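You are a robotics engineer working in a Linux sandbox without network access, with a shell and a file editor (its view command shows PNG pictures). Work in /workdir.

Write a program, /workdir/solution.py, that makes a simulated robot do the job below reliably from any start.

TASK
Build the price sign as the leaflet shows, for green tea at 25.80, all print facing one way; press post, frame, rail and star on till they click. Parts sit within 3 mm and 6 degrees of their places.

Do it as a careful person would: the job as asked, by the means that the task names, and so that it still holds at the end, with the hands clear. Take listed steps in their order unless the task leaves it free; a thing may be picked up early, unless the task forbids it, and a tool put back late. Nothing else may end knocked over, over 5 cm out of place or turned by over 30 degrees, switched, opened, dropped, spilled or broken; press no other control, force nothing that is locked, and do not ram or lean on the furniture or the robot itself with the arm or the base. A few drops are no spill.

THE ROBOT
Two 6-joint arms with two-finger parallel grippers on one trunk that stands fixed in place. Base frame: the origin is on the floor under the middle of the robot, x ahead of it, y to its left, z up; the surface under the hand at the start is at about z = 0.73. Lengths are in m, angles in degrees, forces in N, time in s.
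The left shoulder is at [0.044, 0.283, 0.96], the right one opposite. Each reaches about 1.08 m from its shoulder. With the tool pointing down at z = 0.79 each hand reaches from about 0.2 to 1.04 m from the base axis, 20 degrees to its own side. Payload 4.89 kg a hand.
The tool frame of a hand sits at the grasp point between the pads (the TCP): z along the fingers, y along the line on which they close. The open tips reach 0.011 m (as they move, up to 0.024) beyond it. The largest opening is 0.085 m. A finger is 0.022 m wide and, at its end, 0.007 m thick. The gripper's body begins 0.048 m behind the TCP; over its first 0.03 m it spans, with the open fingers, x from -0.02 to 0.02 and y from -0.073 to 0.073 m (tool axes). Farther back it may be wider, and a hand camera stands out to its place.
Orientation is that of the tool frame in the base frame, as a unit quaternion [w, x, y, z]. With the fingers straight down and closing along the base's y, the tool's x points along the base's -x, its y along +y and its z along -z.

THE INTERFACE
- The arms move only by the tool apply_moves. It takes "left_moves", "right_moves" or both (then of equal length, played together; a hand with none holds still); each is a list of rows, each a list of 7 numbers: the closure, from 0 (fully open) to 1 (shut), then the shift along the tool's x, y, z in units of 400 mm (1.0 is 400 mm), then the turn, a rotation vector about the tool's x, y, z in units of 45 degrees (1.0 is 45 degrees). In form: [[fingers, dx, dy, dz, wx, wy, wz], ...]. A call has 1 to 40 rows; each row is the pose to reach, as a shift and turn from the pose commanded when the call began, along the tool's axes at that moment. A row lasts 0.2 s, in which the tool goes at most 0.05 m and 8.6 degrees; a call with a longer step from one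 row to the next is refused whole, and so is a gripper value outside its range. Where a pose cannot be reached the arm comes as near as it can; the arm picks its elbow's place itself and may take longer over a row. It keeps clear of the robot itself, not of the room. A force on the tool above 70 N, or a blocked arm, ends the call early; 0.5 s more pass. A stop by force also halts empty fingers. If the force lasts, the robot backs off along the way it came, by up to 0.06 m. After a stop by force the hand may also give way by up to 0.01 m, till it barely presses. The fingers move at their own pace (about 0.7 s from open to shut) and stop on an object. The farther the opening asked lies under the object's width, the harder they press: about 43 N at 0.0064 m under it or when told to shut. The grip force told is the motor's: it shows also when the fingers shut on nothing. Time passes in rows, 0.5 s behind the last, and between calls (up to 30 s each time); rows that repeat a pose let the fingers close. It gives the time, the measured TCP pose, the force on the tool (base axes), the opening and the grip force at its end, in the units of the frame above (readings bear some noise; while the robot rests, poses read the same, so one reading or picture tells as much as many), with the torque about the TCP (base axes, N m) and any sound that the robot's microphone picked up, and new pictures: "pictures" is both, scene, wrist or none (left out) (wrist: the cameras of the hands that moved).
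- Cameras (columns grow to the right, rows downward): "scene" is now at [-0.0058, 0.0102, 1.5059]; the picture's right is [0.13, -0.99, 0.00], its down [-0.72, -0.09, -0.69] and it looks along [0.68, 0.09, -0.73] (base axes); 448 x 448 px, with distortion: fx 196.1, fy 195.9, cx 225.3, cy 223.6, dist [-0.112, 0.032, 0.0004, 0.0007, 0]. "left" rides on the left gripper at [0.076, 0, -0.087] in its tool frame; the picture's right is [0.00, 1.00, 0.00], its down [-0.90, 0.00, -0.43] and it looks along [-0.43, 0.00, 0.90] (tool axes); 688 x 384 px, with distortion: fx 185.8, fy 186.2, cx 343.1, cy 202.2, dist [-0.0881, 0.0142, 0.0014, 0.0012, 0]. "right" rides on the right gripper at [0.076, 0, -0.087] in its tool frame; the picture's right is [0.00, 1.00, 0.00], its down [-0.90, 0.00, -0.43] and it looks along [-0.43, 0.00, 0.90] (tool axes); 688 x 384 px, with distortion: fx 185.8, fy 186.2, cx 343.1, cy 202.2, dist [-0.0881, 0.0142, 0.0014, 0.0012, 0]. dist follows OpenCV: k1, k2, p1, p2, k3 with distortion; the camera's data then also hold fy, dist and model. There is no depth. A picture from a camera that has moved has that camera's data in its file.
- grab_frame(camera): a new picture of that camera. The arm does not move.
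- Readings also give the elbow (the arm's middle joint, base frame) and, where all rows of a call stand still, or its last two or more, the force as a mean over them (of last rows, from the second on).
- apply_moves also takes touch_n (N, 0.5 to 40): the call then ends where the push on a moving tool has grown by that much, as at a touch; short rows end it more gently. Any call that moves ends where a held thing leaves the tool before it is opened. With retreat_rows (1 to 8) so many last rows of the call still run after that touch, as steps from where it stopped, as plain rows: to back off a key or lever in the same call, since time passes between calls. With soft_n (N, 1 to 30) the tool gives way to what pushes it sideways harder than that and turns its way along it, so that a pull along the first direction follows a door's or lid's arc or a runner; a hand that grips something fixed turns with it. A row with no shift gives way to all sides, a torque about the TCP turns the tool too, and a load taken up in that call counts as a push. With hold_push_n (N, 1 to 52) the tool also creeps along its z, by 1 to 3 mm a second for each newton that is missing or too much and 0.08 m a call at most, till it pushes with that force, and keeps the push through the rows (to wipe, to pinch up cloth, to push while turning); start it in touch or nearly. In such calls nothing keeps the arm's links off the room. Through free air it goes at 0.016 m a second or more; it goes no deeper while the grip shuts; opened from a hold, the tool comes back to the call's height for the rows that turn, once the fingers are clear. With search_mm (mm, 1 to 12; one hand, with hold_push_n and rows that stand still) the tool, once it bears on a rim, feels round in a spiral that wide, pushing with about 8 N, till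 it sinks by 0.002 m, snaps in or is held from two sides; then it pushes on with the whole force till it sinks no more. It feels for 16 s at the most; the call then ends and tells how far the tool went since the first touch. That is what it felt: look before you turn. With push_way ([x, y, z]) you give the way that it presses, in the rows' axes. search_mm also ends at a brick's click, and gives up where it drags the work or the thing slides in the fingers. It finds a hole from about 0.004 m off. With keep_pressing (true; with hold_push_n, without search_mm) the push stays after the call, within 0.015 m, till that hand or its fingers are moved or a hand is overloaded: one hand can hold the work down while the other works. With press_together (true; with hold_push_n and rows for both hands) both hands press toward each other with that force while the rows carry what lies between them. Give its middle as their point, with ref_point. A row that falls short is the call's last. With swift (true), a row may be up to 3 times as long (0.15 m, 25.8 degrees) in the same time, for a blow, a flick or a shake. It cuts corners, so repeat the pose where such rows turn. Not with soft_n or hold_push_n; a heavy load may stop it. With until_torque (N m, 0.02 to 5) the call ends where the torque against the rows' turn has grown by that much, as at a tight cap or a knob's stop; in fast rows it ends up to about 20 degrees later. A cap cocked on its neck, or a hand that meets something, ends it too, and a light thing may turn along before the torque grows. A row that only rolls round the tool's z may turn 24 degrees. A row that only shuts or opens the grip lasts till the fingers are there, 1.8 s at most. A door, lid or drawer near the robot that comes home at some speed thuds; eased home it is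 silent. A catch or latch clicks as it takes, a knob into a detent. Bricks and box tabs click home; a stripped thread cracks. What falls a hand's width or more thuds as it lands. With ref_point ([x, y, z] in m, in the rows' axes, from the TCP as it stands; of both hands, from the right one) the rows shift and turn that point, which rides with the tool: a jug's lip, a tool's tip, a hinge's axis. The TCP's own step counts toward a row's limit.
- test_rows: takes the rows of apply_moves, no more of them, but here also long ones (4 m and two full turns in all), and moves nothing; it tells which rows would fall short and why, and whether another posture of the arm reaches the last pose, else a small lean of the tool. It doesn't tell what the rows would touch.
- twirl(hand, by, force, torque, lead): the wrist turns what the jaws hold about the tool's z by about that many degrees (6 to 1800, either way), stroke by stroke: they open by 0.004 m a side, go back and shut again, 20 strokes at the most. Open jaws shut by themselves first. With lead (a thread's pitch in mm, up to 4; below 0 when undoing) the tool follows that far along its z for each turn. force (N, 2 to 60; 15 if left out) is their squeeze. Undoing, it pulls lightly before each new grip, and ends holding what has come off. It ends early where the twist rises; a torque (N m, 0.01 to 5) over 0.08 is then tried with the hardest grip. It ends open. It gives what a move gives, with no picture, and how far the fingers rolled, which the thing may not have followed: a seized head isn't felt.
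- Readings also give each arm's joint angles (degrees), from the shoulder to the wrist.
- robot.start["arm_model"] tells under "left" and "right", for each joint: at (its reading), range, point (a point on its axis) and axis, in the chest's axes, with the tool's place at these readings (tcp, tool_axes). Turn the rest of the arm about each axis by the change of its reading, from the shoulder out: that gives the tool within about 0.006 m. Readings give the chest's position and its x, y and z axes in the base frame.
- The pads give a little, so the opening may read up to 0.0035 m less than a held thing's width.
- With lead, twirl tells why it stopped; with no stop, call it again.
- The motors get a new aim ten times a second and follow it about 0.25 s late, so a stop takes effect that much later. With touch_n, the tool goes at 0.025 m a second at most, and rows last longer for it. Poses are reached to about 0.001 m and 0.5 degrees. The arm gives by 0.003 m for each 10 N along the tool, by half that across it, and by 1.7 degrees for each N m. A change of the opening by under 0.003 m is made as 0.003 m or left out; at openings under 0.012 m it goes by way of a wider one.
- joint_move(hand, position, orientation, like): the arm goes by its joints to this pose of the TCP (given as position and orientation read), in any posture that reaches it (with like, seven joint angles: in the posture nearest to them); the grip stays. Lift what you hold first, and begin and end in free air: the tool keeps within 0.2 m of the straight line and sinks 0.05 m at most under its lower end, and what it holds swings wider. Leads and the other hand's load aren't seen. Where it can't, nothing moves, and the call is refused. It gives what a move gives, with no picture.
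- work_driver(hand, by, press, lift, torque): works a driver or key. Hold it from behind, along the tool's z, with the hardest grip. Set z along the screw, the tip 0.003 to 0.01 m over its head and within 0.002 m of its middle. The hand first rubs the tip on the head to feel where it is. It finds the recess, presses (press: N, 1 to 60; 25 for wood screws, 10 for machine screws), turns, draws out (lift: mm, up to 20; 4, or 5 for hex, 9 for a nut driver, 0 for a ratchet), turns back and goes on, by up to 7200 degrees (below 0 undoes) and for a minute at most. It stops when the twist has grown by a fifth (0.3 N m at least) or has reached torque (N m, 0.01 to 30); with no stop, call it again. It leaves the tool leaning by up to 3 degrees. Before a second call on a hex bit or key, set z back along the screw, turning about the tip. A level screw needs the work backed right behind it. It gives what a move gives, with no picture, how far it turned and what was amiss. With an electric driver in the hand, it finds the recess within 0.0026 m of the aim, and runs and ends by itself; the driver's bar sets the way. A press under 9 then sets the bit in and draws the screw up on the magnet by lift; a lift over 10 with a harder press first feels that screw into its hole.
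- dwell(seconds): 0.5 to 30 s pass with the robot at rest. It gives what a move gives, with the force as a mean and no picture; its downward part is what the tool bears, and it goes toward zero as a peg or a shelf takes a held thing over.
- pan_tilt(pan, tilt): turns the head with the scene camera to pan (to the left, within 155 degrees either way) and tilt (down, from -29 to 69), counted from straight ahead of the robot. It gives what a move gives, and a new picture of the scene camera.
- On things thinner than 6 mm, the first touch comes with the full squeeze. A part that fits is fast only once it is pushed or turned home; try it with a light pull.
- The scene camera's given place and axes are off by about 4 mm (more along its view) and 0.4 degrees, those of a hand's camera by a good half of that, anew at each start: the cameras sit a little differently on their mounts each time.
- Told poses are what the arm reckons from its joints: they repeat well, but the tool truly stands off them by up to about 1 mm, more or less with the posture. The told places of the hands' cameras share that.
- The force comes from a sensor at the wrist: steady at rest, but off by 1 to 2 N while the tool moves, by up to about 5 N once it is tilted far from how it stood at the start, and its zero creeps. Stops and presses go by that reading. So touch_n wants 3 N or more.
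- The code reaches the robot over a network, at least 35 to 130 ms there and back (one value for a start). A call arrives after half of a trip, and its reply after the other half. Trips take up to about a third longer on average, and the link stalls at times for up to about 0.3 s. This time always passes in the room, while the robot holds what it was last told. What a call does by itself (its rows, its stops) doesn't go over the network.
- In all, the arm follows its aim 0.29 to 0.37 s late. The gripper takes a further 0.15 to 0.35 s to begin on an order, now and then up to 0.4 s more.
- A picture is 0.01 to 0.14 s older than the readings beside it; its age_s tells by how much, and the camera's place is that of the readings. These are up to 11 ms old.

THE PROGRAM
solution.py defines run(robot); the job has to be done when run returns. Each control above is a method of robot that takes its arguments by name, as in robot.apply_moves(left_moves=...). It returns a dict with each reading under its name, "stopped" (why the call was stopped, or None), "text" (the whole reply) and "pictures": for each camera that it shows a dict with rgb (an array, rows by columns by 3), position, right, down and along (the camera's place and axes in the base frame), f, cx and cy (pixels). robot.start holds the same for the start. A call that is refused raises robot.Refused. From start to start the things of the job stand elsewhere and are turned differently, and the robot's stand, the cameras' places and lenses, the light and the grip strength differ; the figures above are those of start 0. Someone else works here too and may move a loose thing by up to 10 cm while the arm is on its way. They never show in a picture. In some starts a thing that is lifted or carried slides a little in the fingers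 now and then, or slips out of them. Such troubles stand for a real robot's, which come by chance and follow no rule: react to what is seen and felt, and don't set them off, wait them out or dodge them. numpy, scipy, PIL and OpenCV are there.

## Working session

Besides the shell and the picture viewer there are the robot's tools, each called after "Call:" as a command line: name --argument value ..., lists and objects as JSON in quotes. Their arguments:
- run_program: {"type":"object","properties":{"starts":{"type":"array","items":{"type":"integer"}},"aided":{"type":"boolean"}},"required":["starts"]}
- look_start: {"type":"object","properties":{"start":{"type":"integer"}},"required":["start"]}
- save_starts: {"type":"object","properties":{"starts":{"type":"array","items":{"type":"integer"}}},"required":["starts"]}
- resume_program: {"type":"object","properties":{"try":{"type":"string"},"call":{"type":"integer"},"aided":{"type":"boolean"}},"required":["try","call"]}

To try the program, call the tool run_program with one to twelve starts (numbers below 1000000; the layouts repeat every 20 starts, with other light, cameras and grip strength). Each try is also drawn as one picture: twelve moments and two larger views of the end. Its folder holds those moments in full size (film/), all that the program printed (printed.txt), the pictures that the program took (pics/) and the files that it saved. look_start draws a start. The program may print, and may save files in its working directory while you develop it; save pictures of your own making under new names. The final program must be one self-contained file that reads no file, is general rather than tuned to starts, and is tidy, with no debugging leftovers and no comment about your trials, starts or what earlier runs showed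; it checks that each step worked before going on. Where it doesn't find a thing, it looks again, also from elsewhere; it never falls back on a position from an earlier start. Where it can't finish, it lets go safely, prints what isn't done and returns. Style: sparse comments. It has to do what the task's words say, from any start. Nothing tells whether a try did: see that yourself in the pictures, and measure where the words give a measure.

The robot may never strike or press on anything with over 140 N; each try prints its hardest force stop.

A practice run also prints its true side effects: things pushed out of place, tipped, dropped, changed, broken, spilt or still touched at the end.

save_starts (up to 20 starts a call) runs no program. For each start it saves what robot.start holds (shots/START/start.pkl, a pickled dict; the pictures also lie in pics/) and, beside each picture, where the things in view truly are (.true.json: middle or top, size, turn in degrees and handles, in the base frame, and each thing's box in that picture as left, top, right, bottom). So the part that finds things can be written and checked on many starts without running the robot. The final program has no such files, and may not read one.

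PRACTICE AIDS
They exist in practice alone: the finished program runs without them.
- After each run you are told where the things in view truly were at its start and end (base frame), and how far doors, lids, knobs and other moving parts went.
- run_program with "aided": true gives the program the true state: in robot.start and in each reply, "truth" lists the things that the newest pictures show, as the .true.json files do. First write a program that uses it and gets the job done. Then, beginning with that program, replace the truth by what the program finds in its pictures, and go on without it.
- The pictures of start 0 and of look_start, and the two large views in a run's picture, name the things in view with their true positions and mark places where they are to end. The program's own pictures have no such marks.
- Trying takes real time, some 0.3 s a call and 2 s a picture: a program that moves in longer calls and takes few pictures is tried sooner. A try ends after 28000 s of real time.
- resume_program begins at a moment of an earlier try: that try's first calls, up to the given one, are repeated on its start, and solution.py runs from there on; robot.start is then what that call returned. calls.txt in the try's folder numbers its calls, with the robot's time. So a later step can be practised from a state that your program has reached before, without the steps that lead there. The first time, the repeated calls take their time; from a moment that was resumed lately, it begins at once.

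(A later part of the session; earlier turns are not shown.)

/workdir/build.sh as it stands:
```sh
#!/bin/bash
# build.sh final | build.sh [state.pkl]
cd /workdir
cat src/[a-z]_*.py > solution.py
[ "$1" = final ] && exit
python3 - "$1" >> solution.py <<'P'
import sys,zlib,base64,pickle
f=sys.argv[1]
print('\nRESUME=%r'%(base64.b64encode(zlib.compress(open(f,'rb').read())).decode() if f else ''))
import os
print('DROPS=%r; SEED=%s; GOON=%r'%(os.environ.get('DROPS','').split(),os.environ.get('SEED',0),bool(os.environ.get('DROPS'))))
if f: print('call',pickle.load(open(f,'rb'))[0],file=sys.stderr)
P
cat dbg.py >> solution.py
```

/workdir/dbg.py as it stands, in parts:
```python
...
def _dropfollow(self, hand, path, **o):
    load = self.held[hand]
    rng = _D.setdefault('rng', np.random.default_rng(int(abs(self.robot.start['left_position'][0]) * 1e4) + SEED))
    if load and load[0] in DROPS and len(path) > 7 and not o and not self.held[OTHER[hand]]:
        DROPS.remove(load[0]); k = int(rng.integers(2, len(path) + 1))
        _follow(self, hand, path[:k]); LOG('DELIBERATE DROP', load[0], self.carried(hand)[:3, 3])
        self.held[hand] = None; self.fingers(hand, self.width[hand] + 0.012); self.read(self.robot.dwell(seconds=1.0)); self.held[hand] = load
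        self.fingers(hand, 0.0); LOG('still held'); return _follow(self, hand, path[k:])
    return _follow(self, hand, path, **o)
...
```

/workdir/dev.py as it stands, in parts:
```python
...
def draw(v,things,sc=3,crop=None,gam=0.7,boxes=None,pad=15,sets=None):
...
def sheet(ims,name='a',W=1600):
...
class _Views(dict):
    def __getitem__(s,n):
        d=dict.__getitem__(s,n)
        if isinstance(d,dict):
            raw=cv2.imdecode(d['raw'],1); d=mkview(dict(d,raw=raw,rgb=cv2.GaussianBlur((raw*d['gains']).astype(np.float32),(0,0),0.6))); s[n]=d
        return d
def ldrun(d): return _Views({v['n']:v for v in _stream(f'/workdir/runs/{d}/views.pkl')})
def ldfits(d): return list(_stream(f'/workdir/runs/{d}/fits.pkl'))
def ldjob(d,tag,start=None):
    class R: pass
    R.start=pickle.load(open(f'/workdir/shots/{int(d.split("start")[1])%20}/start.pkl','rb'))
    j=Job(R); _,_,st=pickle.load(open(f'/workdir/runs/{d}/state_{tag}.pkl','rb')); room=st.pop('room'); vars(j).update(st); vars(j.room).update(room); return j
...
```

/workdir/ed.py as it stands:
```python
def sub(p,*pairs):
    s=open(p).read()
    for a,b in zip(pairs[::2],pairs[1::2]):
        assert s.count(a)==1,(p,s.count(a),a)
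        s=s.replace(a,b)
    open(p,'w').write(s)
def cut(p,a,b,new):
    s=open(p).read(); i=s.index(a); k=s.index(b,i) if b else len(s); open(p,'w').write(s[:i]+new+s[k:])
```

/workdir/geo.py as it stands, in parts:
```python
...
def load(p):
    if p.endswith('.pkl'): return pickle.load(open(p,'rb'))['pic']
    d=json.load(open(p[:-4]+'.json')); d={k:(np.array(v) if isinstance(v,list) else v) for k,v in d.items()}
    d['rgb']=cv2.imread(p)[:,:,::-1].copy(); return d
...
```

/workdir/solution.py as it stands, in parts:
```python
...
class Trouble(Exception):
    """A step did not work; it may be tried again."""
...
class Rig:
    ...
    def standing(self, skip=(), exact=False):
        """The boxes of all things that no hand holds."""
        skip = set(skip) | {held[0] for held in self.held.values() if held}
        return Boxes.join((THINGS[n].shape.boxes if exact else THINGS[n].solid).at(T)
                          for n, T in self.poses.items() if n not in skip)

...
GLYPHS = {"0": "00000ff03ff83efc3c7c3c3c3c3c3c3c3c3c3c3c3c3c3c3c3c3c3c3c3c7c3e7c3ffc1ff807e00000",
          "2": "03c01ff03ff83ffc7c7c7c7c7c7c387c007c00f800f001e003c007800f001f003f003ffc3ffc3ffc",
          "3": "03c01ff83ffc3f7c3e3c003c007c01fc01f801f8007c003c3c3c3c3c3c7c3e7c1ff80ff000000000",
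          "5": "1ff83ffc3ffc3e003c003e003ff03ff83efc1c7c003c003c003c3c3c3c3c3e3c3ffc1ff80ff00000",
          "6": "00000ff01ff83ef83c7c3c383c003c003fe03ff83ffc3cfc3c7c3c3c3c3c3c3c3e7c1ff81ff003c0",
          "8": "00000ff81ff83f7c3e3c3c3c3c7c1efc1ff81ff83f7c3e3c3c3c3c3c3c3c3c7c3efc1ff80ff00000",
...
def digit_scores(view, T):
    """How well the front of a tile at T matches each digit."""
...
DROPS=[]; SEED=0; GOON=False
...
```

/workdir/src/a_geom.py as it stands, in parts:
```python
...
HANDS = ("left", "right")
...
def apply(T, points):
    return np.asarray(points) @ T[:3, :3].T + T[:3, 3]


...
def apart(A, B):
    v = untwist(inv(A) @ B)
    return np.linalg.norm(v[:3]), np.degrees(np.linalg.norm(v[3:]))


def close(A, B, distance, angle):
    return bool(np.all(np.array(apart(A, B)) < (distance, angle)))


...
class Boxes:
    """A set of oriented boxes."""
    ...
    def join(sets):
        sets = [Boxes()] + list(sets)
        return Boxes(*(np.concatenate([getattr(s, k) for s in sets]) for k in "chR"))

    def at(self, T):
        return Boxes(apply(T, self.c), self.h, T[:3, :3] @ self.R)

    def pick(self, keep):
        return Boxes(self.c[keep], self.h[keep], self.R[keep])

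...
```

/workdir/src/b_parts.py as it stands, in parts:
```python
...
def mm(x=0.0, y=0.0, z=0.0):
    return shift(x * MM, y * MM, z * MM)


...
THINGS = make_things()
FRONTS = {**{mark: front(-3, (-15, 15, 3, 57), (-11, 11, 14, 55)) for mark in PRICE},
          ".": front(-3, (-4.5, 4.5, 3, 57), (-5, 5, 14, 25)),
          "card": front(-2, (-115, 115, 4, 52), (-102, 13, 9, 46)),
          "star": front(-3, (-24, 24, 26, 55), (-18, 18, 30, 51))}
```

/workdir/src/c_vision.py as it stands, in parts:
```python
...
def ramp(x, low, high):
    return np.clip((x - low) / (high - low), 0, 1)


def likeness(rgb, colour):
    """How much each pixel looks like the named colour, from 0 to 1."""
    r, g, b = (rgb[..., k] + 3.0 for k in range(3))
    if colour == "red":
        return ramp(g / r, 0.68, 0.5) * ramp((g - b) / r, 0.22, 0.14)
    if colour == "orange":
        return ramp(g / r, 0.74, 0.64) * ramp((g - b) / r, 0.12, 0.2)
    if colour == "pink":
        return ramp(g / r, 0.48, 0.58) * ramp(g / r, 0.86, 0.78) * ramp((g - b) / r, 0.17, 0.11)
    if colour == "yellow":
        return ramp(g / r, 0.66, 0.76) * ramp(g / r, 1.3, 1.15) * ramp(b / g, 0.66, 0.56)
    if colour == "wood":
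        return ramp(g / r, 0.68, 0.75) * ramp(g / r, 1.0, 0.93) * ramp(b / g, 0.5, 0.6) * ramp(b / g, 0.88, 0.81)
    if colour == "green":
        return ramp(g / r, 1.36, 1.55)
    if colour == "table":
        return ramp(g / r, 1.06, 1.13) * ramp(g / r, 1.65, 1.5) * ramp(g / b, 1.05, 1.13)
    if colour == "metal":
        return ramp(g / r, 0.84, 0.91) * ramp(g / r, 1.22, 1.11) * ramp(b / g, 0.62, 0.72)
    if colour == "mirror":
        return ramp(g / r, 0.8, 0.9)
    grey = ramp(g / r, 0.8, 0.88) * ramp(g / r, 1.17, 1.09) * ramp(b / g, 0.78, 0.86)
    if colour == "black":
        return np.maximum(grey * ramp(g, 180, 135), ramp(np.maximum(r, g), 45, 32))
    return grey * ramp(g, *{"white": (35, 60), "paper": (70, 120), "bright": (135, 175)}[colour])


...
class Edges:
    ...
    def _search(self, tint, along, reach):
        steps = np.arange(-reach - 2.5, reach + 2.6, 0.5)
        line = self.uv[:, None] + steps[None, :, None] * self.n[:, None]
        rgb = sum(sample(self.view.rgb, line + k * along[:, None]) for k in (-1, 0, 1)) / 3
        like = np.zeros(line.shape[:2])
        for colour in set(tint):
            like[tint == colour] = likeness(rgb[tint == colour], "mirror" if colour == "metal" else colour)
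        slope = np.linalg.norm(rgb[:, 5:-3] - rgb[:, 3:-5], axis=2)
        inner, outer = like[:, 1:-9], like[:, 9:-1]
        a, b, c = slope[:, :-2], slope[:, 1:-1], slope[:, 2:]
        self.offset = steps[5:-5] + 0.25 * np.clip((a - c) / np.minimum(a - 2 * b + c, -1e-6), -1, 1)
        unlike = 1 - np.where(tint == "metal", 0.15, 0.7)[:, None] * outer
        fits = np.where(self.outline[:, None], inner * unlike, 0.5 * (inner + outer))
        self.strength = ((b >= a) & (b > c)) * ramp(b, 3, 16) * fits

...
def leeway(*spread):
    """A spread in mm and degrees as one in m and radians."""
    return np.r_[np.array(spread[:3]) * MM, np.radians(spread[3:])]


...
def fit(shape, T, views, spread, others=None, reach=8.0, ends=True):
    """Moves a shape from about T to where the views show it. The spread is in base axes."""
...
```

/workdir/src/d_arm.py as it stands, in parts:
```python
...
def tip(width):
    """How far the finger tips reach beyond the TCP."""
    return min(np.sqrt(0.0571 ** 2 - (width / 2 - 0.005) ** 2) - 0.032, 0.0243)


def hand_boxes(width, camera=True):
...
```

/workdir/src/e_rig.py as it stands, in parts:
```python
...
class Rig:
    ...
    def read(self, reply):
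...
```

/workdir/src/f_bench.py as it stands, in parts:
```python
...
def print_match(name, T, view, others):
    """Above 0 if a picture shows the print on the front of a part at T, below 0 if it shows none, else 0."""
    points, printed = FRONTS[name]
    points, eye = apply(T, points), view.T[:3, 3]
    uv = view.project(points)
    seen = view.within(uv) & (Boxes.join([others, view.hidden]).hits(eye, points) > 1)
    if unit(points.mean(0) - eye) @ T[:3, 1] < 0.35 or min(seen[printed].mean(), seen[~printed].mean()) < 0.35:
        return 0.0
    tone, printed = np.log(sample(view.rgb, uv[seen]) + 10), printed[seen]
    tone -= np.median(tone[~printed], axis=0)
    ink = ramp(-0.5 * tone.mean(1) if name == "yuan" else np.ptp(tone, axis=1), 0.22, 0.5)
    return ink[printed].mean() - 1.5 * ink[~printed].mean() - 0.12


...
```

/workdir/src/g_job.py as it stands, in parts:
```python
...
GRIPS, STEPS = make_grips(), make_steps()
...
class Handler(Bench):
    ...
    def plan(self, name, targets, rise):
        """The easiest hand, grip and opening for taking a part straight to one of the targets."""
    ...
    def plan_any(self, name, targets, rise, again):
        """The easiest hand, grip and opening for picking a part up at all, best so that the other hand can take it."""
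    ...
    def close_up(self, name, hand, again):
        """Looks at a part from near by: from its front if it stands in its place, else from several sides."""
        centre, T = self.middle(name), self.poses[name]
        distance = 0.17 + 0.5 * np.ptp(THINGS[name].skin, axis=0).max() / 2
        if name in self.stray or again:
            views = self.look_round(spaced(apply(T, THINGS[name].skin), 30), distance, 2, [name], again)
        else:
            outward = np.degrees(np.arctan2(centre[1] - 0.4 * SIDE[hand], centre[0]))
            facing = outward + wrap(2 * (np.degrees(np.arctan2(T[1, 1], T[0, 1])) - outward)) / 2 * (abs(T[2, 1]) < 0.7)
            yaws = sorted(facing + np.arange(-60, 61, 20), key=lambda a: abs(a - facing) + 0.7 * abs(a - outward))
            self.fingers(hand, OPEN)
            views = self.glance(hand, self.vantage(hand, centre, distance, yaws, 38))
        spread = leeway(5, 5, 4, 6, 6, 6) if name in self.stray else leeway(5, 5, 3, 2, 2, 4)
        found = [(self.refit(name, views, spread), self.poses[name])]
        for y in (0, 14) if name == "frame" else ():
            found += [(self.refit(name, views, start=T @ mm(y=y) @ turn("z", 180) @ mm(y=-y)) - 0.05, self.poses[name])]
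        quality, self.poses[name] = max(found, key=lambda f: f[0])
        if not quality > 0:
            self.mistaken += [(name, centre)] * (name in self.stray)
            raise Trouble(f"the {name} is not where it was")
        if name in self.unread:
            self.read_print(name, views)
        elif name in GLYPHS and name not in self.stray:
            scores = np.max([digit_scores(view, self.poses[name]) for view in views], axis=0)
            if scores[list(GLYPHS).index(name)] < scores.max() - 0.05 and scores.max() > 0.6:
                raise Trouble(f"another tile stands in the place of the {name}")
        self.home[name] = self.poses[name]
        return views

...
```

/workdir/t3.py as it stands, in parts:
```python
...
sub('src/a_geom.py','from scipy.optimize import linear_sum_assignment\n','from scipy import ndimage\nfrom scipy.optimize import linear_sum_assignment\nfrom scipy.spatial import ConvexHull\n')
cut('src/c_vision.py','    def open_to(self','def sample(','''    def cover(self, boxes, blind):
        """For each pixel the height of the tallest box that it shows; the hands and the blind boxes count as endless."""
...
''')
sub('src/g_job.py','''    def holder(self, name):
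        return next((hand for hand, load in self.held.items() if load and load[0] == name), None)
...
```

View /workdir/v/a.png

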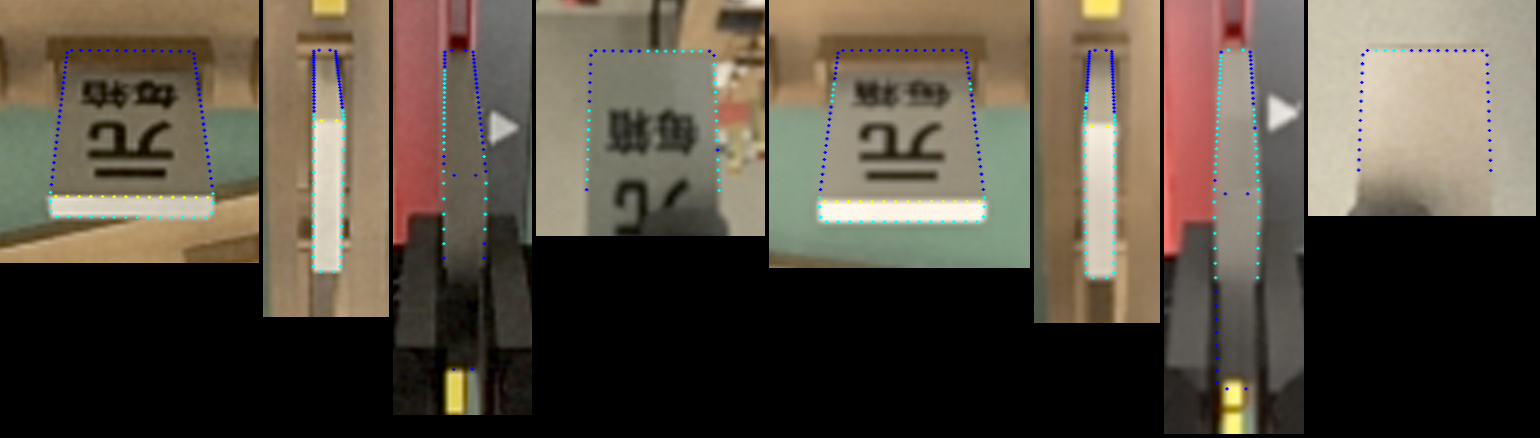

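```bash
cd /workdir; export OMP_NUM_THREADS=1
python3 - <<'E'
from ed import *
sub('src/c_vision.py','''    if colour == "mirror":
        return ramp(g / r, 0.8, 0.9)
''','''    if colour == "mirror":
        return ramp(g / r, 0.8, 0.9)
    if colour == "pale":
        return ramp(g / r, 0.72, 0.84) * ramp(g / r, 1.2, 1.1) * ramp(b / g, 0.62, 0.73) * ramp(g, 25, 45)
''','''likeness(rgb[tint == colour], "mirror" if colour == "metal" else colour)''','''likeness(rgb[tint == colour], {"metal": "mirror", "white": "pale"}.get(colour, colour))''',
'''np.where(tint == "metal", 0.15, 0.7)''','''np.select([tint == "metal", tint == "white"], [0.15, 0.3], 0.7)''')
E
cat > /tmp/a.py <<'E'
exec(open('dev.py').read())
for run in ['015_start10']+[f'013_start{s}' for s in (0,2,3,4,5,6,7,12,15,17)]:
    V=ldrun(run); F=ldfits(run); seen=set(); out=[]
    for f in F:
        for n,nm,_,C in f:
            if nm=='yuan' and n not in seen and len(out)<7:
                seen.add(n); v=V[n]; T=v.T@C
                oth=Boxes.join(THINGS[k].shape.boxes.at(P) for k,P in v.poses.items() if k not in('yuan',))
                T2,q=fit(THINGS['yuan'].shape,T,[v],leeway(2,2,2,1,1,1),oth,8.)
                qf=max(fit(THINGS['yuan'].shape,T@d,[v],leeway(5,5,3,2,2,4),oth,10.)[1][0] for d in (mm(0,28,0),mm(0,-28,0),mm(0,0,35)))
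                out.append('%.2f/%.2f(%.1f)'%(q[0],qf,apart(T,T2)[0]*1e3))
    print(run,' '.join(out))
E
python3 /tmp/a.py
```

```text
015_start10 0.63/0.30(0.5) 0.82/0.57(0.2) 0.57/0.25(0.3) 0.57/0.41(0.3) 0.74/0.11(0.4) 0.83/0.75(0.5) 0.64/0.38(0.6)
013_start0 0.91/0.34(0.1) 0.86/0.50(0.5) 0.70/0.22(0.4) 0.68/0.47(0.5) 0.63/0.09(0.1) 0.84/0.65(0.1) 0.70/0.36(0.6)
013_start2 0.66/0.26(0.1) 0.75/0.35(0.2) 0.66/0.17(1.2) 0.43/0.35(0.4) 0.67/0.17(0.8) 0.53/0.34(0.9) 0.67/0.17(1.1)
013_start3 0.63/0.19(0.2) 0.89/0.35(0.5) 0.75/0.19(0.4) 0.36/0.28(0.2) 0.72/0.20(0.2) 0.40/0.30(1.0) 0.76/0.21(1.0)
013_start4 0.93/0.26(0.3) 0.78/0.43(0.4) 0.79/0.17(0.6) 0.56/0.43(0.5) 0.75/0.20(0.9) 0.59/0.35(0.5) 0.88/0.19(0.4)
013_start5 0.88/0.34(0.2) 0.86/0.48(0.4) 0.72/0.23(0.5) 0.53/0.40(0.4) 0.89/0.13(0.7) 0.77/0.51(0.5) 0.74/0.44(0.7)
013_start6 0.91/0.27(0.3) 0.77/0.56(0.5) 0.79/0.23(0.5) 0.45/0.36(0.4) 0.87/0.17(0.3) 0.80/0.50(0.1) 0.85/0.35(0.7)
013_start7 0.96/0.23(0.5) 0.86/0.48(0.2) 0.80/0.24(0.5) 0.50/0.48(0.3) 0.92/0.22(0.6) 0.81/0.44(0.4) 0.72/0.46(0.7)
013_start12 0.70/0.28(0.3) 0.78/0.45(0.4) 0.42/0.14(0.1) 0.57/0.43(0.2) 0.74/0.11(0.4) 0.88/0.75(0.5) 0.75/0.54(0.6)
013_start15 0.92/0.35(0.3) 0.81/0.54(0.2) 0.75/0.27(0.3) 0.42/0.29(0.4) 0.94/0.20(0.4) 0.73/0.47(0.1) 0.68/0.41(0.7)
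013_start17 0.92/0.26(0.4) 0.81/0.53(0.5) 0.84/0.19(0.4) 0.55/0.40(0.3) 0.85/0.21(0.1) 0.48/0.38(0.3) 0.85/0.21(0.4)
```

```bash
cd /workdir; export OMP_NUM_THREADS=1
cat > /tmp/a.py <<'E'
exec(open('dev.py').read())
R={}
for run in [f'013_start{s}' for s in (0,2,3,4,5,6,7,10,12,15,17)]:
    V=ldrun(run); F=ldfits(run); last={}
    for f in F:
        for n,nm,_,C in f:
            if nm in FRONTS: last[n,nm]=C
    for (n,nm),C in last.items():
        v=V[n]; T=v.T@C; held=[h[0] for h in v.held.values() if h]
        oth=Boxes.join(THINGS[k].solid.at(P) for k,P in v.poses.items() if k!=nm and k not in held)
        s=[print_match(nm,T@Fl,v,oth) for Fl in THINGS[nm].flips]
        if any(s): R.setdefault((nm,'held' if nm in held else 'rest','front' if s[0] or (len(s)>2 and s[1]) else 'back'),[]).append(s+[n,int(run.split('start')[1])])
for k,a in sorted(R.items()):
    a=np.array(a); s=a[:,:-2]
    if k[2]=='front':
        d=s[:,0]-s[:,1:].max(1); print(k,len(a),'true pct',np.percentile(s[:,0],[0,10,50]).round(2),'margin',np.percentile(d,[0,10,50]).round(2),'worst',a[d.argmin()].round(2))
    else: print(k,len(a),'max',np.percentile(np.where(s==0,-9,s).max(1),[50,90,100]).round(2),a[s.max(1).argmax()].round(2))
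E
python3 /tmp/a.py
```

```text
('.', 'held', 'front') 22 true pct [0.15 0.26 0.41] margin [0.15 0.26 0.41] worst [ 0.15  0.    0.    0.   40.   15.  ]
('.', 'rest', 'front') 22 true pct [-0.01  0.29  0.61] margin [-0.01  0.29  0.61] worst [-0.01 -0.16  0.    0.   41.   15.  ]
('0', 'held', 'back') 1 max [-0.17 -0.17 -0.17] [ 0.    0.   -0.17 -0.2  64.    3.  ]
('0', 'held', 'front') 18 true pct [0.41 0.45 0.59] margin [0.21 0.22 0.26] worst [ 0.67  0.47  0.    0.   64.   17.  ]
('0', 'rest', 'front') 20 true pct [0.3  0.41 0.57] margin [-0.15  0.04  0.15] worst [ 0.3   0.45  0.    0.   61.   17.  ]
('2', 'held', 'front') 23 true pct [0.36 0.45 0.5 ] margin [0.17 0.17 0.23] worst [ 0.47  0.3   0.    0.   45.   15.  ]
('2', 'rest', 'front') 22 true pct [0.24 0.27 0.48] margin [0.03 0.04 0.24] worst [ 0.24  0.21  0.    0.   44.    4.  ]
('5', 'held', 'front') 22 true pct [0.31 0.41 0.48] margin [0.19 0.21 0.24] worst [ 0.52  0.33  0.    0.   52.   15.  ]
('5', 'rest', 'front') 22 true pct [0.36 0.41 0.53] margin [0.08 0.13 0.22] worst [ 0.36  0.29  0.    0.   47.   17.  ]
('8', 'held', 'back') 1 max [-0.12 -0.12 -0.12] [ 0.    0.   -0.12 -0.12 57.    3.  ]
('8', 'held', 'front') 20 true pct [0.4  0.47 0.58] margin [0.2  0.21 0.24] worst [ 0.4   0.19  0.    0.   61.   15.  ]
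('8', 'rest', 'front') 21 true pct [0.37 0.44 0.6 ] margin [0.01 0.1  0.18] worst [ 0.37  0.36  0.    0.   58.    4.  ]
('card', 'held', 'back') 16 max [-0.12 -0.12 -0.12] [ 0.    0.   -0.12 -0.12 83.    0.  ]
('card', 'rest', 'back') 23 max [-0.12  0.17  0.26] [  0.     0.    -0.46   0.26 115.     2.  ]
('card', 'rest', 'front') 76 true pct [-0.5  -0.31 -0.12] margin [-0.5  -0.31 -0.12] worst [-0.5 -0.4  0.   0.   1.   3. ]
('star', 'held', 'front') 8 true pct [0.48 0.49 0.52] margin [0.48 0.49 0.52] worst [ 0.48  0.   94.    5.  ]
('star', 'rest', 'front') 54 true pct [-0.79 -0.5  -0.27] margin [-0.79 -0.5  -0.27] worst [ -0.79   0.   117.     7.  ]
('yuan', 'held', 'back') 6 max [-0.12 -0.12 -0.12] [ 0.    0.   -0.12 -0.12 71.    3.  ]
('yuan', 'held', 'front') 25 true pct [-0.01  0.08  0.15] margin [-0.01  0.07  0.09] worst [-0.01 -0.07  0.    0.   75.   15.  ]
('yuan', 'rest', 'front') 19 true pct [-0.04  0.01  0.1 ] margin [-0.04 -0.02  0.01] worst [-0.04 -0.02  0.    0.   76.   15.  ]
```

```bash
cd /workdir; export OMP_NUM_THREADS=1
sed -i 's/ink = ramp(-0.5 \* tone.mean(1) if name == "yuan"/ink = ramp(-tone.mean(1) if name == "yuan"/' src/f_bench.py
python3 - <<'E'
s=open('/tmp/a.py').read()
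s=s.replace("if nm in FRONTS: last[n,nm]=C","if nm in ('card','star','yuan') and n>14 and (len(f)==1 and not any(V[n].held.values()) and (n,nm) not in last or any(V[n].held.values())) and nm in V[n].poses and (any(V[n].held.values()) or close(V[n].T@C,V[n].poses[nm],.01,5)) and n<{2:90,6:90,12:90,15:82,7:102}.get(int(run.split('start')[1]),999): last[n,nm]=C")
open('/tmp/a.py','w').write(s)
E
python3 /tmp/a.py
```

```text
('card', 'held', 'back') 12 max [-0.12 -0.12 -0.12] [ 0.    0.   -0.12 -0.12 83.    0.  ]
('card', 'rest', 'back') 6 max [-0.13 -0.12 -0.12] [ 0.    0.   -0.14 -0.14 86.    0.  ]
('card', 'rest', 'front') 12 true pct [0.47 0.48 0.5 ] margin [0.47 0.48 0.5 ] worst [ 0.47 -0.34  0.    0.   80.    0.  ]
('star', 'held', 'front') 8 true pct [0.48 0.49 0.52] margin [0.48 0.49 0.52] worst [ 0.48  0.   94.    5.  ]
('star', 'rest', 'front') 9 true pct [0.52 0.52 0.6 ] margin [0.52 0.52 0.6 ] worst [ 0.52  0.   94.    0.  ]
('yuan', 'held', 'back') 6 max [-0.12 -0.11 -0.11] [ 0.    0.   -0.12 -0.12 71.    3.  ]
('yuan', 'held', 'front') 25 true pct [0.27 0.31 0.32] margin [0.15 0.15 0.17] worst [ 0.33  0.18  0.    0.   71.   12.  ]
('yuan', 'rest', 'front') 19 true pct [0.12 0.17 0.27] margin [-0.13 -0.01  0.07] worst [ 0.12  0.25  0.    0.   72.    4.  ]
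```

```bash
cd /workdir; export OMP_NUM_THREADS=1
python3 - <<'E'
from ed import *
sub('src/g_job.py','''        elif name in GLYPHS and name not in self.stray:
            scores = np.max([digit_scores(view, self.poses[name]) for view in views], axis=0)
            if scores[list(GLYPHS).index(name)] < scores.max() - 0.05 and scores.max() > 0.6:
                raise Trouble(f"another tile stands in the place of the {name}")
''','''        elif name in FRONTS and not again and print_match(name, self.poses[name], views[0], self.standing([name])) < -0.06:
            raise Trouble(f"the print of the {name} is not where it was")
        elif name in GLYPHS:
            scores = np.max([digit_scores(view, self.poses[name]) for view in views], axis=0)
            if scores.max() > max(scores[list(GLYPHS).index(name)] + 0.05, 0.6):
                raise Trouble(f"another tile stands in the place of the {name}")
''')
sub('dbg.py','''    if load and load[0] in DROPS and''','''    if load and load[0] + '?' in DROPS:
        DROPS.remove(load[0] + '?')
        if rng.random() < 0.4: DROPS.append(load[0])
    if load and load[0] in DROPS and''')
E
DROPS='post? frame? 2 . 8 yuan card rail star' ./build.sh; tail -c 300 solution.py | head -3; grep -n "^DROPS" solution.py
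```

```text
print('gave up', name, e)
        if not (GOON and (name in PRICE or name == 'card')): raise
        self.clear_hands()
1927:DROPS=['post?', 'frame?', '2', '.', '8', 'yuan', 'card', 'rail', 'star']; SEED=0; GOON=True
```

Call:
run_program --starts '[1,8,11,13,14,16]' --aided true

```text
start 1: the program ran to its end; ended at 1531 s after 737 calls; force stops 0; side effects: none; picture: runs/016_start1/film.png
truly, at the start (base frame, m): sign foot middle [0.51, 0.062, 0.746], turned -66.0 degrees; figure eight tile middle [0.47, -0.094, 0.768], turned -88.0 degrees; point tile middle [0.474, -0.202, 0.768], turned -88.0 degrees; figure two tile middle [0.475, -0.256, 0.768], turned -88.0 degrees; figure zero tile middle [0.527, -0.114, 0.79], turned -88.0 degrees; white currency tile middle [0.529, -0.172, 0.79], turned -88.0 degrees; figure five tile middle [0.532, -0.288, 0.79], turned -88.0 degrees; green tea card middle [0.579, 0.355, 0.766], turned -90.0 degrees; sign post middle [0.618, -0.255, 0.74], turned -17.0 degrees; sign frame middle [0.769, 0.393, 0.803], turned 176.0 degrees; top rail middle [0.467, 0.339, 0.743], turned -96.0 degrees; orange star middle [0.706, -0.179, 0.772], turned -88.0 degrees; figure nine tile middle [0.531, -0.23, 0.79], turned -88.0 degrees; post rack middle [0.704, -0.144, 0.742], turned -88.0 degrees; tile rack middle [0.502, -0.201, 0.752], turned -88.0 degrees; figure six tile middle [0.477, -0.31, 0.768], turned -88.0 degrees
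truly, at the end (base frame, m): sign foot middle [0.449, 0.066, 0.746], turned -180.0 degrees; figure eight tile middle [0.644, 0.166, 0.733], turned 151.0 degrees; point tile middle [0.491, -0.099, 0.741], turned -172.0 degrees; figure two tile middle [0.71, 0.059, 0.733], turned -63.0 degrees; figure zero tile middle [0.395, 0.081, 0.856], turned -179.0 degrees; white currency tile middle [0.353, 0.08, 0.856], turned -180.0 degrees; figure five tile middle [0.5, 0.082, 0.856], turned -179.0 degrees; green tea card middle [0.45, 0.051, 0.918], turned -179.0 degrees; sign post middle [0.449, 0.065, 0.779], turned 0.0 degrees; sign frame middle [0.449, 0.065, 0.874], turned -180.0 degrees; top rail middle [0.449, 0.051, 0.953], turned -180.0 degrees; orange star middle [0.449, 0.051, 0.987], turned -180.0 degrees; figure six tile middle [0.474, -0.311, 0.768], turned -88.0 degrees; peach tea card middle [0.529, 0.355, 0.766], turned -90.0 degrees; figure nine tile middle [0.527, -0.23, 0.79], turned -88.0 degrees; card rack middle [0.554, 0.355, 0.742], turned -90.0 degrees
gave up . no way to take the .
gave up 2 the print on the 2 cannot be read
gave up 8 the other hand cannot take the 8

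start 8: the program ran to its end; ended at 1721 s after 763 calls; force stops 0; side effects: none; picture: runs/016_start8/film.png
truly, at the start (base frame, m): sign foot middle [0.576, 0.094, 0.746], turned 65.0 degrees; figure eight tile middle [0.492, -0.118, 0.768], turned -73.0 degrees; point tile middle [0.524, -0.221, 0.768], turned -73.0 degrees; figure two tile middle [0.539, -0.273, 0.768], turned -73.0 degrees; figure zero tile middle [0.551, -0.122, 0.79], turned -73.0 degrees; white currency tile middle [0.568, -0.177, 0.79], turned -73.0 degrees; figure five tile middle [0.603, -0.288, 0.79], turned -73.0 degrees; green tea card middle [0.575, 0.378, 0.766], turned -92.0 degrees; sign post middle [0.728, 0.073, 0.74], turned -162.0 degrees; sign frame middle [0.686, 0.372, 0.813], turned -102.0 degrees; top rail middle [0.466, 0.365, 0.743], turned -91.0 degrees; orange star middle [0.694, -0.253, 0.772], turned -90.0 degrees; peach tea card middle [0.525, 0.38, 0.766], turned -92.0 degrees; figure six tile middle [0.555, -0.324, 0.768], turned -73.0 degrees; figure nine tile middle [0.586, -0.233, 0.79], turned -73.0 degrees; card rack middle [0.55, 0.379, 0.742], turned -92.0 degrees
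truly, at the end (base frame, m): sign foot middle [0.451, 0.08, 0.746], turned -180.0 degrees; figure eight tile middle [0.478, -0.068, 0.76], turned -99.0 degrees; point tile middle [0.501, -0.011, 0.733], turned 179.0 degrees; figure two tile middle [0.546, 0.096, 0.856], turned 180.0 degrees; figure zero tile middle [0.398, 0.096, 0.856], turned 180.0 degrees; white currency tile middle [0.508, 0.244, 0.733], turned -71.0 degrees; figure five tile middle [0.502, 0.096, 0.856], turned 180.0 degrees; green tea card middle [0.451, 0.066, 0.918], turned 180.0 degrees; sign post middle [0.451, 0.08, 0.779], turned 0.0 degrees; sign frame middle [0.452, 0.08, 0.874], turned -180.0 degrees; top rail middle [0.452, 0.066, 0.953], turned -180.0 degrees; orange star middle [0.452, 0.066, 0.987], turned -180.0 degrees; peach tea card middle [0.519, 0.385, 0.766], turned -97.0 degrees; figure six tile middle [0.554, -0.325, 0.768], turned -73.0 degrees; card rack middle [0.543, 0.381, 0.742], turned -97.0 degrees; figure nine tile middle [0.585, -0.233, 0.79], turned -73.0 degrees
gave up . the print on the . cannot be read
gave up 8 the 8 is lost
gave up yuan the print on the yuan cannot be read

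start 11: the program ran to its end; ended at 569 s after 258 calls; force stops 0; side effects: none; picture: runs/016_start11/film.png
truly, at the start (base frame, m): sign foot middle [0.552, 0.017, 0.746], turned 148.0 degrees; figure eight tile middle [0.613, -0.163, 0.768], turned -89.0 degrees; point tile middle [0.616, -0.27, 0.768], turned -89.0 degrees; figure two tile middle [0.617, -0.324, 0.768], turned -89.0 degrees; figure zero tile middle [0.67, -0.182, 0.79], turned -89.0 degrees; white currency tile middle [0.671, -0.24, 0.79], turned -89.0 degrees; figure five tile middle [0.674, -0.356, 0.79], turned -89.0 degrees; green tea card middle [0.632, 0.304, 0.766], turned -95.0 degrees; sign post middle [0.813, -0.275, 0.74], turned -65.0 degrees; sign frame middle [0.723, 0.309, 0.813], turned -88.0 degrees; top rail middle [0.524, 0.294, 0.743], turned -86.0 degrees; orange star middle [0.745, -0.25, 0.772], turned -90.0 degrees; figure nine tile middle [0.673, -0.298, 0.79], turned -89.0 degrees; figure three tile middle [0.615, -0.216, 0.768], turned -89.0 degrees; figure six tile middle [0.619, -0.378, 0.768], turned -89.0 degrees; peach tea card middle [0.583, 0.308, 0.766], turned -95.0 degrees
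truly, at the end (base frame, m): sign foot middle [0.451, 0.01, 0.746], turned -180.0 degrees; figure eight tile middle [0.613, -0.163, 0.768], turned -89.0 degrees; point tile middle [0.616, -0.27, 0.768], turned -89.0 degrees; figure two tile middle [0.617, -0.324, 0.768], turned -89.0 degrees; figure zero tile middle [0.67, -0.182, 0.79], turned -89.0 degrees; white currency tile middle [0.671, -0.24, 0.79], turned -89.0 degrees; figure five tile middle [0.674, -0.356, 0.79], turned -89.0 degrees; green tea card middle [0.619, 0.301, 0.766], turned -101.0 degrees; sign post middle [0.451, 0.01, 0.779], turned -90.0 degrees; sign frame middle [0.701, 0.195, 0.773], turned -109.0 degrees; top rail middle [0.521, 0.294, 0.743], turned -88.0 degrees; orange star middle [0.745, -0.25, 0.772], turned -90.0 degrees; peach tea card middle [0.57, 0.311, 0.766], turned -101.0 degrees; figure six tile middle [0.619, -0.378, 0.768], turned -89.0 degrees; card rack middle [0.595, 0.306, 0.742], turned -101.0 degrees; figure nine tile middle [0.673, -0.298, 0.79], turned -89.0 degrees
gave up frame the grip on the frame missed
Stopped: the grip on the frame missed. Not fitted: frame, ., 2, 5, 8, 0, yuan, card, rail, star.

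start 13: the program ran to its end; ended at 589 s after 259 calls; force stops 0; side effects: none; picture: runs/016_start13/film.png
truly, at the start (base frame, m): sign foot middle [0.779, 0.028, 0.746], turned -179.0 degrees; figure eight tile middle [0.638, -0.184, 0.768], turned -76.0 degrees; point tile middle [0.664, -0.289, 0.768], turned -76.0 degrees; figure two tile middle [0.677, -0.341, 0.768], turned -76.0 degrees; figure zero tile middle [0.697, -0.191, 0.79], turned -76.0 degrees; white currency tile middle [0.711, -0.247, 0.79], turned -76.0 degrees; figure five tile middle [0.739, -0.36, 0.79], turned -76.0 degrees; green tea card middle [0.743, 0.281, 0.766], turned -85.0 degrees; sign post middle [0.628, -0.05, 0.74], turned 70.0 degrees; sign frame middle [0.848, 0.29, 0.813], turned -98.0 degrees; top rail middle [0.625, 0.248, 0.743], turned -84.0 degrees; orange star middle [0.839, -0.335, 0.772], turned -89.0 degrees; figure six tile middle [0.69, -0.394, 0.768], turned -76.0 degrees; figure nine tile middle [0.725, -0.303, 0.79], turned -76.0 degrees; figure three tile middle [0.651, -0.236, 0.768], turned -76.0 degrees; tile rack middle [0.691, -0.282, 0.752], turned -76.0 degrees
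truly, at the end (base frame, m): sign foot middle [0.456, 0.05, 0.746], turned -180.0 degrees; figure eight tile middle [0.638, -0.184, 0.768], turned -76.0 degrees; point tile middle [0.664, -0.289, 0.768], turned -76.0 degrees; figure two tile middle [0.677, -0.341, 0.768], turned -76.0 degrees; figure zero tile middle [0.697, -0.191, 0.79], turned -76.0 degrees; white currency tile middle [0.711, -0.247, 0.79], turned -76.0 degrees; figure five tile middle [0.739, -0.36, 0.79], turned -76.0 degrees; green tea card middle [0.746, 0.285, 0.766], turned -85.0 degrees; sign post middle [0.456, 0.05, 0.779], turned 0.0 degrees; sign frame middle [0.688, 0.145, 0.786], turned -113.0 degrees; top rail middle [0.625, 0.248, 0.743], turned -84.0 degrees; orange star middle [0.839, -0.335, 0.772], turned -89.0 degrees; figure six tile middle [0.69, -0.394, 0.768], turned -76.0 degrees; figure three tile middle [0.651, -0.236, 0.768], turned -76.0 degrees; peach tea card middle [0.694, 0.285, 0.766], turned -85.0 degrees; figure nine tile middle [0.725, -0.303, 0.79], turned -76.0 degrees
gave up frame the grip on the frame missed
Stopped: the grip on the frame missed. Not fitted: frame, ., 2, 5, 8, 0, yuan, card, rail, star.

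start 14: the program ran to its end; ended at 571 s after 256 calls; force stops 0; side effects: none; picture: runs/016_start14/film.png
truly, at the start (base frame, m): sign foot middle [0.637, 0.04, 0.746], turned 14.0 degrees; figure eight tile middle [0.657, -0.132, 0.768], turned -113.0 degrees; point tile middle [0.614, -0.231, 0.768], turned -113.0 degrees; figure two tile middle [0.593, -0.281, 0.768], turned -113.0 degrees; figure zero tile middle [0.7, -0.173, 0.79], turned -113.0 degrees; white currency tile middle [0.677, -0.227, 0.79], turned -113.0 degrees; figure five tile middle [0.631, -0.333, 0.79], turned -113.0 degrees; green tea card middle [0.678, 0.325, 0.766], turned -91.0 degrees; sign post middle [0.849, -0.041, 0.74], turned -99.0 degrees; sign frame middle [0.769, 0.343, 0.813], turned -87.0 degrees; top rail middle [0.569, 0.37, 0.743], turned -89.0 degrees; orange star middle [0.795, -0.2, 0.772], turned -90.0 degrees; figure nine tile middle [0.654, -0.28, 0.79], turned -113.0 degrees; figure three tile middle [0.635, -0.181, 0.768], turned -113.0 degrees; figure six tile middle [0.571, -0.33, 0.768], turned -113.0 degrees; tile rack middle [0.64, -0.242, 0.752], turned -113.0 degrees
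truly, at the end (base frame, m): sign foot middle [0.444, 0.02, 0.746], turned 180.0 degrees; figure eight tile middle [0.657, -0.132, 0.768], turned -113.0 degrees; point tile middle [0.614, -0.231, 0.768], turned -113.0 degrees; figure two tile middle [0.593, -0.281, 0.768], turned -113.0 degrees; figure zero tile middle [0.7, -0.173, 0.79], turned -113.0 degrees; white currency tile middle [0.677, -0.227, 0.79], turned -113.0 degrees; figure five tile middle [0.631, -0.333, 0.79], turned -113.0 degrees; green tea card middle [0.671, 0.323, 0.766], turned -94.0 degrees; sign post middle [0.444, 0.02, 0.779], turned 180.0 degrees; sign frame middle [0.755, 0.237, 0.774], turned -109.0 degrees; top rail middle [0.569, 0.37, 0.743], turned -89.0 degrees; orange star middle [0.795, -0.2, 0.772], turned -90.0 degrees; figure six tile middle [0.571, -0.33, 0.768], turned -113.0 degrees; peach tea card middle [0.623, 0.326, 0.766], turned -94.0 degrees; figure nine tile middle [0.654, -0.28, 0.79], turned -113.0 degrees; card rack middle [0.647, 0.324, 0.742], turned -94.0 degrees
gave up frame the grip on the frame missed
Stopped: the grip on the frame missed. Not fitted: frame, ., 2, 5, 8, 0, yuan, card, rail, star.

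start 16: the program ran to its end; ended at 1568 s after 777 calls; force stops 0; side effects: none; picture: runs/016_start16/film.png
truly, at the start (base frame, m): sign foot middle [0.577, 0.039, 0.746], turned -122.0 degrees; figure eight tile middle [0.524, -0.202, 0.768], turned -81.0 degrees; point tile middle [0.541, -0.309, 0.768], turned -81.0 degrees; figure two tile middle [0.55, -0.362, 0.768], turned -81.0 degrees; figure zero tile middle [0.583, -0.214, 0.79], turned -81.0 degrees; white currency tile middle [0.592, -0.271, 0.79], turned -81.0 degrees; figure five tile middle [0.61, -0.386, 0.79], turned -81.0 degrees; green tea card middle [0.591, 0.32, 0.766], turned -89.0 degrees; sign post middle [0.751, -0.233, 0.74], turned 79.0 degrees; sign frame middle [0.681, 0.3, 0.813], turned -97.0 degrees; top rail middle [0.476, 0.331, 0.743], turned -94.0 degrees; orange star middle [0.695, -0.25, 0.772], turned -90.0 degrees; figure nine tile middle [0.601, -0.329, 0.79], turned -81.0 degrees; figure three tile middle [0.533, -0.255, 0.768], turned -81.0 degrees; tile rack middle [0.569, -0.304, 0.752], turned -81.0 degrees; figure six tile middle [0.558, -0.415, 0.768], turned -81.0 degrees
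truly, at the end (base frame, m): sign foot middle [0.449, 0.022, 0.746], turned -180.0 degrees; figure eight tile middle [0.439, 0.037, 0.856], turned -180.0 degrees; point tile middle [0.469, 0.038, 0.856], turned -180.0 degrees; figure two tile middle [0.543, 0.038, 0.856], turned -180.0 degrees; figure zero tile middle [0.395, 0.037, 0.856], turned -179.0 degrees; white currency tile middle [0.353, 0.037, 0.856], turned -180.0 degrees; figure five tile middle [0.5, 0.038, 0.856], turned -180.0 degrees; green tea card middle [0.449, 0.007, 0.918], turned -180.0 degrees; sign post middle [0.449, 0.022, 0.779], turned 0.0 degrees; sign frame middle [0.449, 0.022, 0.874], turned -180.0 degrees; top rail middle [0.45, 0.008, 0.953], turned -180.0 degrees; orange star middle [0.62, -0.262, 0.735], turned 37.0 degrees; figure six tile middle [0.552, -0.421, 0.768], turned -77.0 degrees; peach tea card middle [0.542, 0.32, 0.766], turned -90.0 degrees; figure nine tile middle [0.589, -0.332, 0.79], turned -77.0 degrees; figure three tile middle [0.515, -0.263, 0.768], turned -77.0 degrees
gave up star no way to take the star
Stopped: no way to take the star. Not fitted: star.
```

```bash
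cd /workdir
cat > seg.sh <<'E'
#!/bin/bash
# seg.sh run part [width] [exclude]: the log of one part
awk -v p="$2" '/=====/{split($3,a,"_"); on=(a[1]==p)} on' /workdir/runs/$1/log.txt | grep -vE "${4:-  fit |TROUBLE in (mount_part|pick_up|insert|show_print|hand_over)|=====}" | sed -e 's/array//g; s/, dtype=float32//g; s/; the commanded.*//' | cut -c1-${3:-170}
E
chmod +x seg.sh; for s in 11 13 14; do echo "#### $s"; ./seg.sh 016_start$s frame | awk '/DELIB/{on=1} on' | head -16; done
```

```text
#### 11
[138] DELIBERATE DROP frame [0.65 0.23 0.82]
[139] TRUTH moved green tea card [0.632, 0.304, 0.766] -95.0 -> [0.619, 0.301, 0.766] -101.0 0
[139] TRUTH moved sign frame [0.647, 0.232, 0.886] -112.0 -> [0.7, 0.194, 0.773] -110.0 74
[139] TRUTH moved peach tea card [0.583, 0.308, 0.766] -95.0 -> [0.57, 0.311, 0.766] -101.0 0
[139] TRUTH moved card rack [0.608, 0.306, 0.742] -95.0 -> [0.595, 0.306, 0.742] -101.0 0
[141] TROUBLE in travel the frame has left the left hand
[152] search frame rest [0.88 0.96 0.47 0.53 0.35 0.34 0.36] [722.9 309.9 746.2] yaw -87.7 lean 0.1 truth [0.723, 0.309, 0.747] -88.0
[152] search frame [0.3  0.29 0.41 0.54 0.41 0.35 0.36 0.38 0.5  0.4  0.45 0.29 0.27 0.31] [667.6 217.8 808.7] yaw -110.6 lean 8.8 truth [0.7, 0.194, 0.773] -110.0
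[152] found again frame stray [667.6 217.8 808.7] yaw -110.6 lean 8.8 truth [0.7, 0.194, 0.773] -110.0
[156] refit frame 0.00 [667.6 217.8 808.7] yaw -110.6 lean 8.8 truth [0.7, 0.194, 0.773] -110.0
[156] refit frame 0.00 [667.6 217.8 808.7] yaw -110.6 lean 8.8 truth [0.7, 0.194, 0.773] -110.0
[156] refit frame 0.00 [667.6 217.8 808.7] yaw -110.6 lean 8.8 truth [0.7, 0.194, 0.773] -110.0
[156] TROUBLE in close_up the frame is not where it was
[165] search frame rest [0.83 0.85 0.33 0.37 0.26 0.33 0.28] [722.9 309.8 745.9] yaw -87.6 lean 0.1 truth [0.723, 0.309, 0.747] -88.0
[165] search frame [ 0.28  0.18  0.18  0.34  0.16  0.33  0.3   0.33  1.2   0.7   0.11 -0.24 -0.4  -0.31] [701.3 193.5 774.8] yaw -109.6 lean 73.7 truth [0.7, 0.194, 0.773
[165] found again frame stray [701.3 193.5 774.8] yaw -109.6 lean 73.7 truth [0.7, 0.194, 0.773] -110.0
#### 13
[127] DELIBERATE DROP frame [0.67 0.19 0.82]
[128] TRUTH moved sign frame [0.674, 0.188, 0.892] -134.0 -> [0.687, 0.143, 0.786] -113.0 90
[128] TRUTH moved peach tea card [0.694, 0.277, 0.766] -85.0 -> [0.693, 0.283, 0.766] -85.0 3
[130] TROUBLE in travel the frame has left the left hand
[141] search frame rest [1.05 1.24 0.57 0.5  0.37 0.54 0.39] [849.  289.7 744.3] yaw -98.0 lean 0.6 truth [0.848, 0.29, 0.747] -98.0
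[141] search frame [0.27 0.31 0.28 0.33 0.27 0.26 0.3  0.3  1.15 0.72 0.84 0.26 0.04 0.15] [687.1 142.7 787.1] yaw -113.6 lean 90.6 truth [0.687, 0.143, 0.786] -113.0
[141] found again frame stray [687.1 142.7 787.1] yaw -113.6 lean 90.6 truth [0.687, 0.143, 0.786] -113.0
[146] refit frame 0.69 [687.1 142.9 786.8] yaw -113.6 lean 90.4 truth [0.687, 0.143, 0.786] -113.0
[146] refit frame 0.00 [687.1 142.9 786.8] yaw -113.6 lean 90.4 truth [0.687, 0.143, 0.786] -113.0
[146] refit frame 0.44 [689.6 149.6 759.8] yaw 66.4 lean 90.6 truth [0.687, 0.143, 0.786] -113.0
[149] refit frame 0.68 [687.  142.8 786.5] yaw -113.5 lean 90.4 truth [0.687, 0.143, 0.786] -113.0
[152] TROUBLE in pinch the grip on the frame missed
[162] search frame [1.01 1.01 0.3  0.3  0.29 0.33 0.28 0.26 1.29 0.74 0.53 0.11 0.04 0.07] [688.  143.5 786.4] yaw -113.4 lean 89.6 truth [0.687, 0.144, 0.786] -113.0
[162] found again frame stray [688.  143.5 786.4] yaw -113.4 lean 89.6 truth [0.687, 0.144, 0.786] -113.0
[167] refit frame 0.71 [687.9 144.2 786.7] yaw -113.8 lean 90.1 truth [0.687, 0.144, 0.786] -113.0
[167] refit frame 0.00 [687.9 144.2 786.7] yaw -113.8 lean 90.1 truth [0.687, 0.144, 0.786] -113.0
#### 14
[125] DELIBERATE DROP frame [0.7  0.28 0.81]
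[126] TRUTH moved green tea card [0.678, 0.325, 0.766] -91.0 -> [0.671, 0.323, 0.766] -94.0 3
[126] TRUTH moved sign frame [0.705, 0.284, 0.884] -104.0 -> [0.755, 0.239, 0.777] -111.0 70
[126] TRUTH moved peach tea card [0.628, 0.325, 0.766] -91.0 -> [0.623, 0.326, 0.766] -94.0 0
[126] TRUTH moved card rack [0.653, 0.325, 0.742] -91.0 -> [0.647, 0.324, 0.742] -94.0 0
[128] TROUBLE in travel the frame has left the left hand
[139] search frame rest [0.89 0.95 0.36 0.48 0.38 0.27 0.4 ] [771.  342.8 746. ] yaw -86.2 lean 0.5 truth [0.77, 0.342, 0.747] -86.0
[139] search frame [0.29 0.33 0.44 0.39 0.39 0.44 0.39 0.3  1.13 0.74 0.57 0.49 0.24 0.23] [756.6 238.6 776.6] yaw -110.8 lean 72.9 truth [0.755, 0.239, 0.774] -110.0
[139] found again frame stray [756.6 238.6 776.6] yaw -110.8 lean 72.9 truth [0.755, 0.239, 0.774] -110.0
[145] refit frame 0.61 [756.1 237.8 775.9] yaw -110.7 lean 73.4 truth [0.755, 0.239, 0.774] -110.0
[145] refit frame 0.00 [756.1 237.8 775.9] yaw -110.7 lean 73.4 truth [0.755, 0.239, 0.774] -110.0
[145] refit frame 0.51 [764.4 236.2 749. ] yaw 69.4 lean 73.1 truth [0.755, 0.239, 0.774] -110.0
[148] refit frame 0.57 [755.9 238.3 775.1] yaw -110.7 lean 73.5 truth [0.755, 0.239, 0.774] -110.0
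[151] TROUBLE in pinch the grip on the frame missed
[160] search frame rest [0.81 0.82 0.61 0.42 0.43 0.34 0.26] [771.2 342.2 745.9] yaw -86.0 lean 0.3 truth [0.77, 0.342, 0.747] -86.0
[160] search frame [ 0.93  0.93  0.33  0.36  0.32  0.32  0.32  0.27  1.21  0.81 -0.22 -0.4  -0.49 -0.52] [756.2 237.7 775.1] yaw -110.6 lean 73.9 truth [0.755, 0.238, 0.7
```

```bash
cd /workdir; export OMP_NUM_THREADS=1; sed -n '149,153p' runs/016_start13/calls.txt | cut -c1-260; grep -A0 "^\[15[01]\]" runs/016_start13/log.txt | cut -c1-200
cat > showplan.py <<'E'
# showplan.py run tag name call_from call_to : views with the part's pose and the planned pinch
exec(open('dev.py').read())
run,tag,name,c0,c1=sys.argv[1:6]
V=ldrun(run); j=ldjob(run,tag); ns=[n for n in V if int(c0)<=(lambda d:d['call'] if isinstance(d,dict) else d.call)(dict.__getitem__(V,n))<=int(c1)]
vs=[V[n] for n in ns]; j.poses=dict(vs[-1].poses); j.held={h:None for h in HANDS}; T=j.poses[name]
step=[s for s in STEPS if s.name==name][0]; targets=[j.poses[step.guides[0]]@p for p in step.places]
p=j.plan(name,targets,step.depth+0.02) or j.plan_any(name,targets,step.depth+0.02,0)
print(ns,p and (p[0],round(p[1].cost,2),p[1].width,p[2],'tips',apply(p[1].T,[0,0,tip(p[1].width)])*1e3,'axes',p[1].T[:3,:3].T.round(2).tolist()))
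sheet([draw(v,[(THINGS[name].shape,T)],int(sys.argv[6]) if len(sys.argv)>6 else 3,'auto',pad=25,boxes=hand_boxes(p[1].width).pick([0,4]).at(T@p[1].T) if p else None) for v in vs])
E
python3 showplan.py 016_start13 frame_1 frame 142 150 2
```

```text
149 307.6 s grab_frame
150 308.6 s apply_moves
151 310.3 s apply_moves
152 311.2 s apply_moves
153 312.7 s apply_moves
[39, 40, 41] ('left', np.float64(0.74), np.float64(0.014299999999999993), np.float64(0.0343), 'tips', array([-120.65  ,   16.4   ,   56.1759]), 'axes', [[0.0, -0.0, -1.0], [-1.0, -0.0, -0.0], [0.0, 1.0, -0.0]])
```

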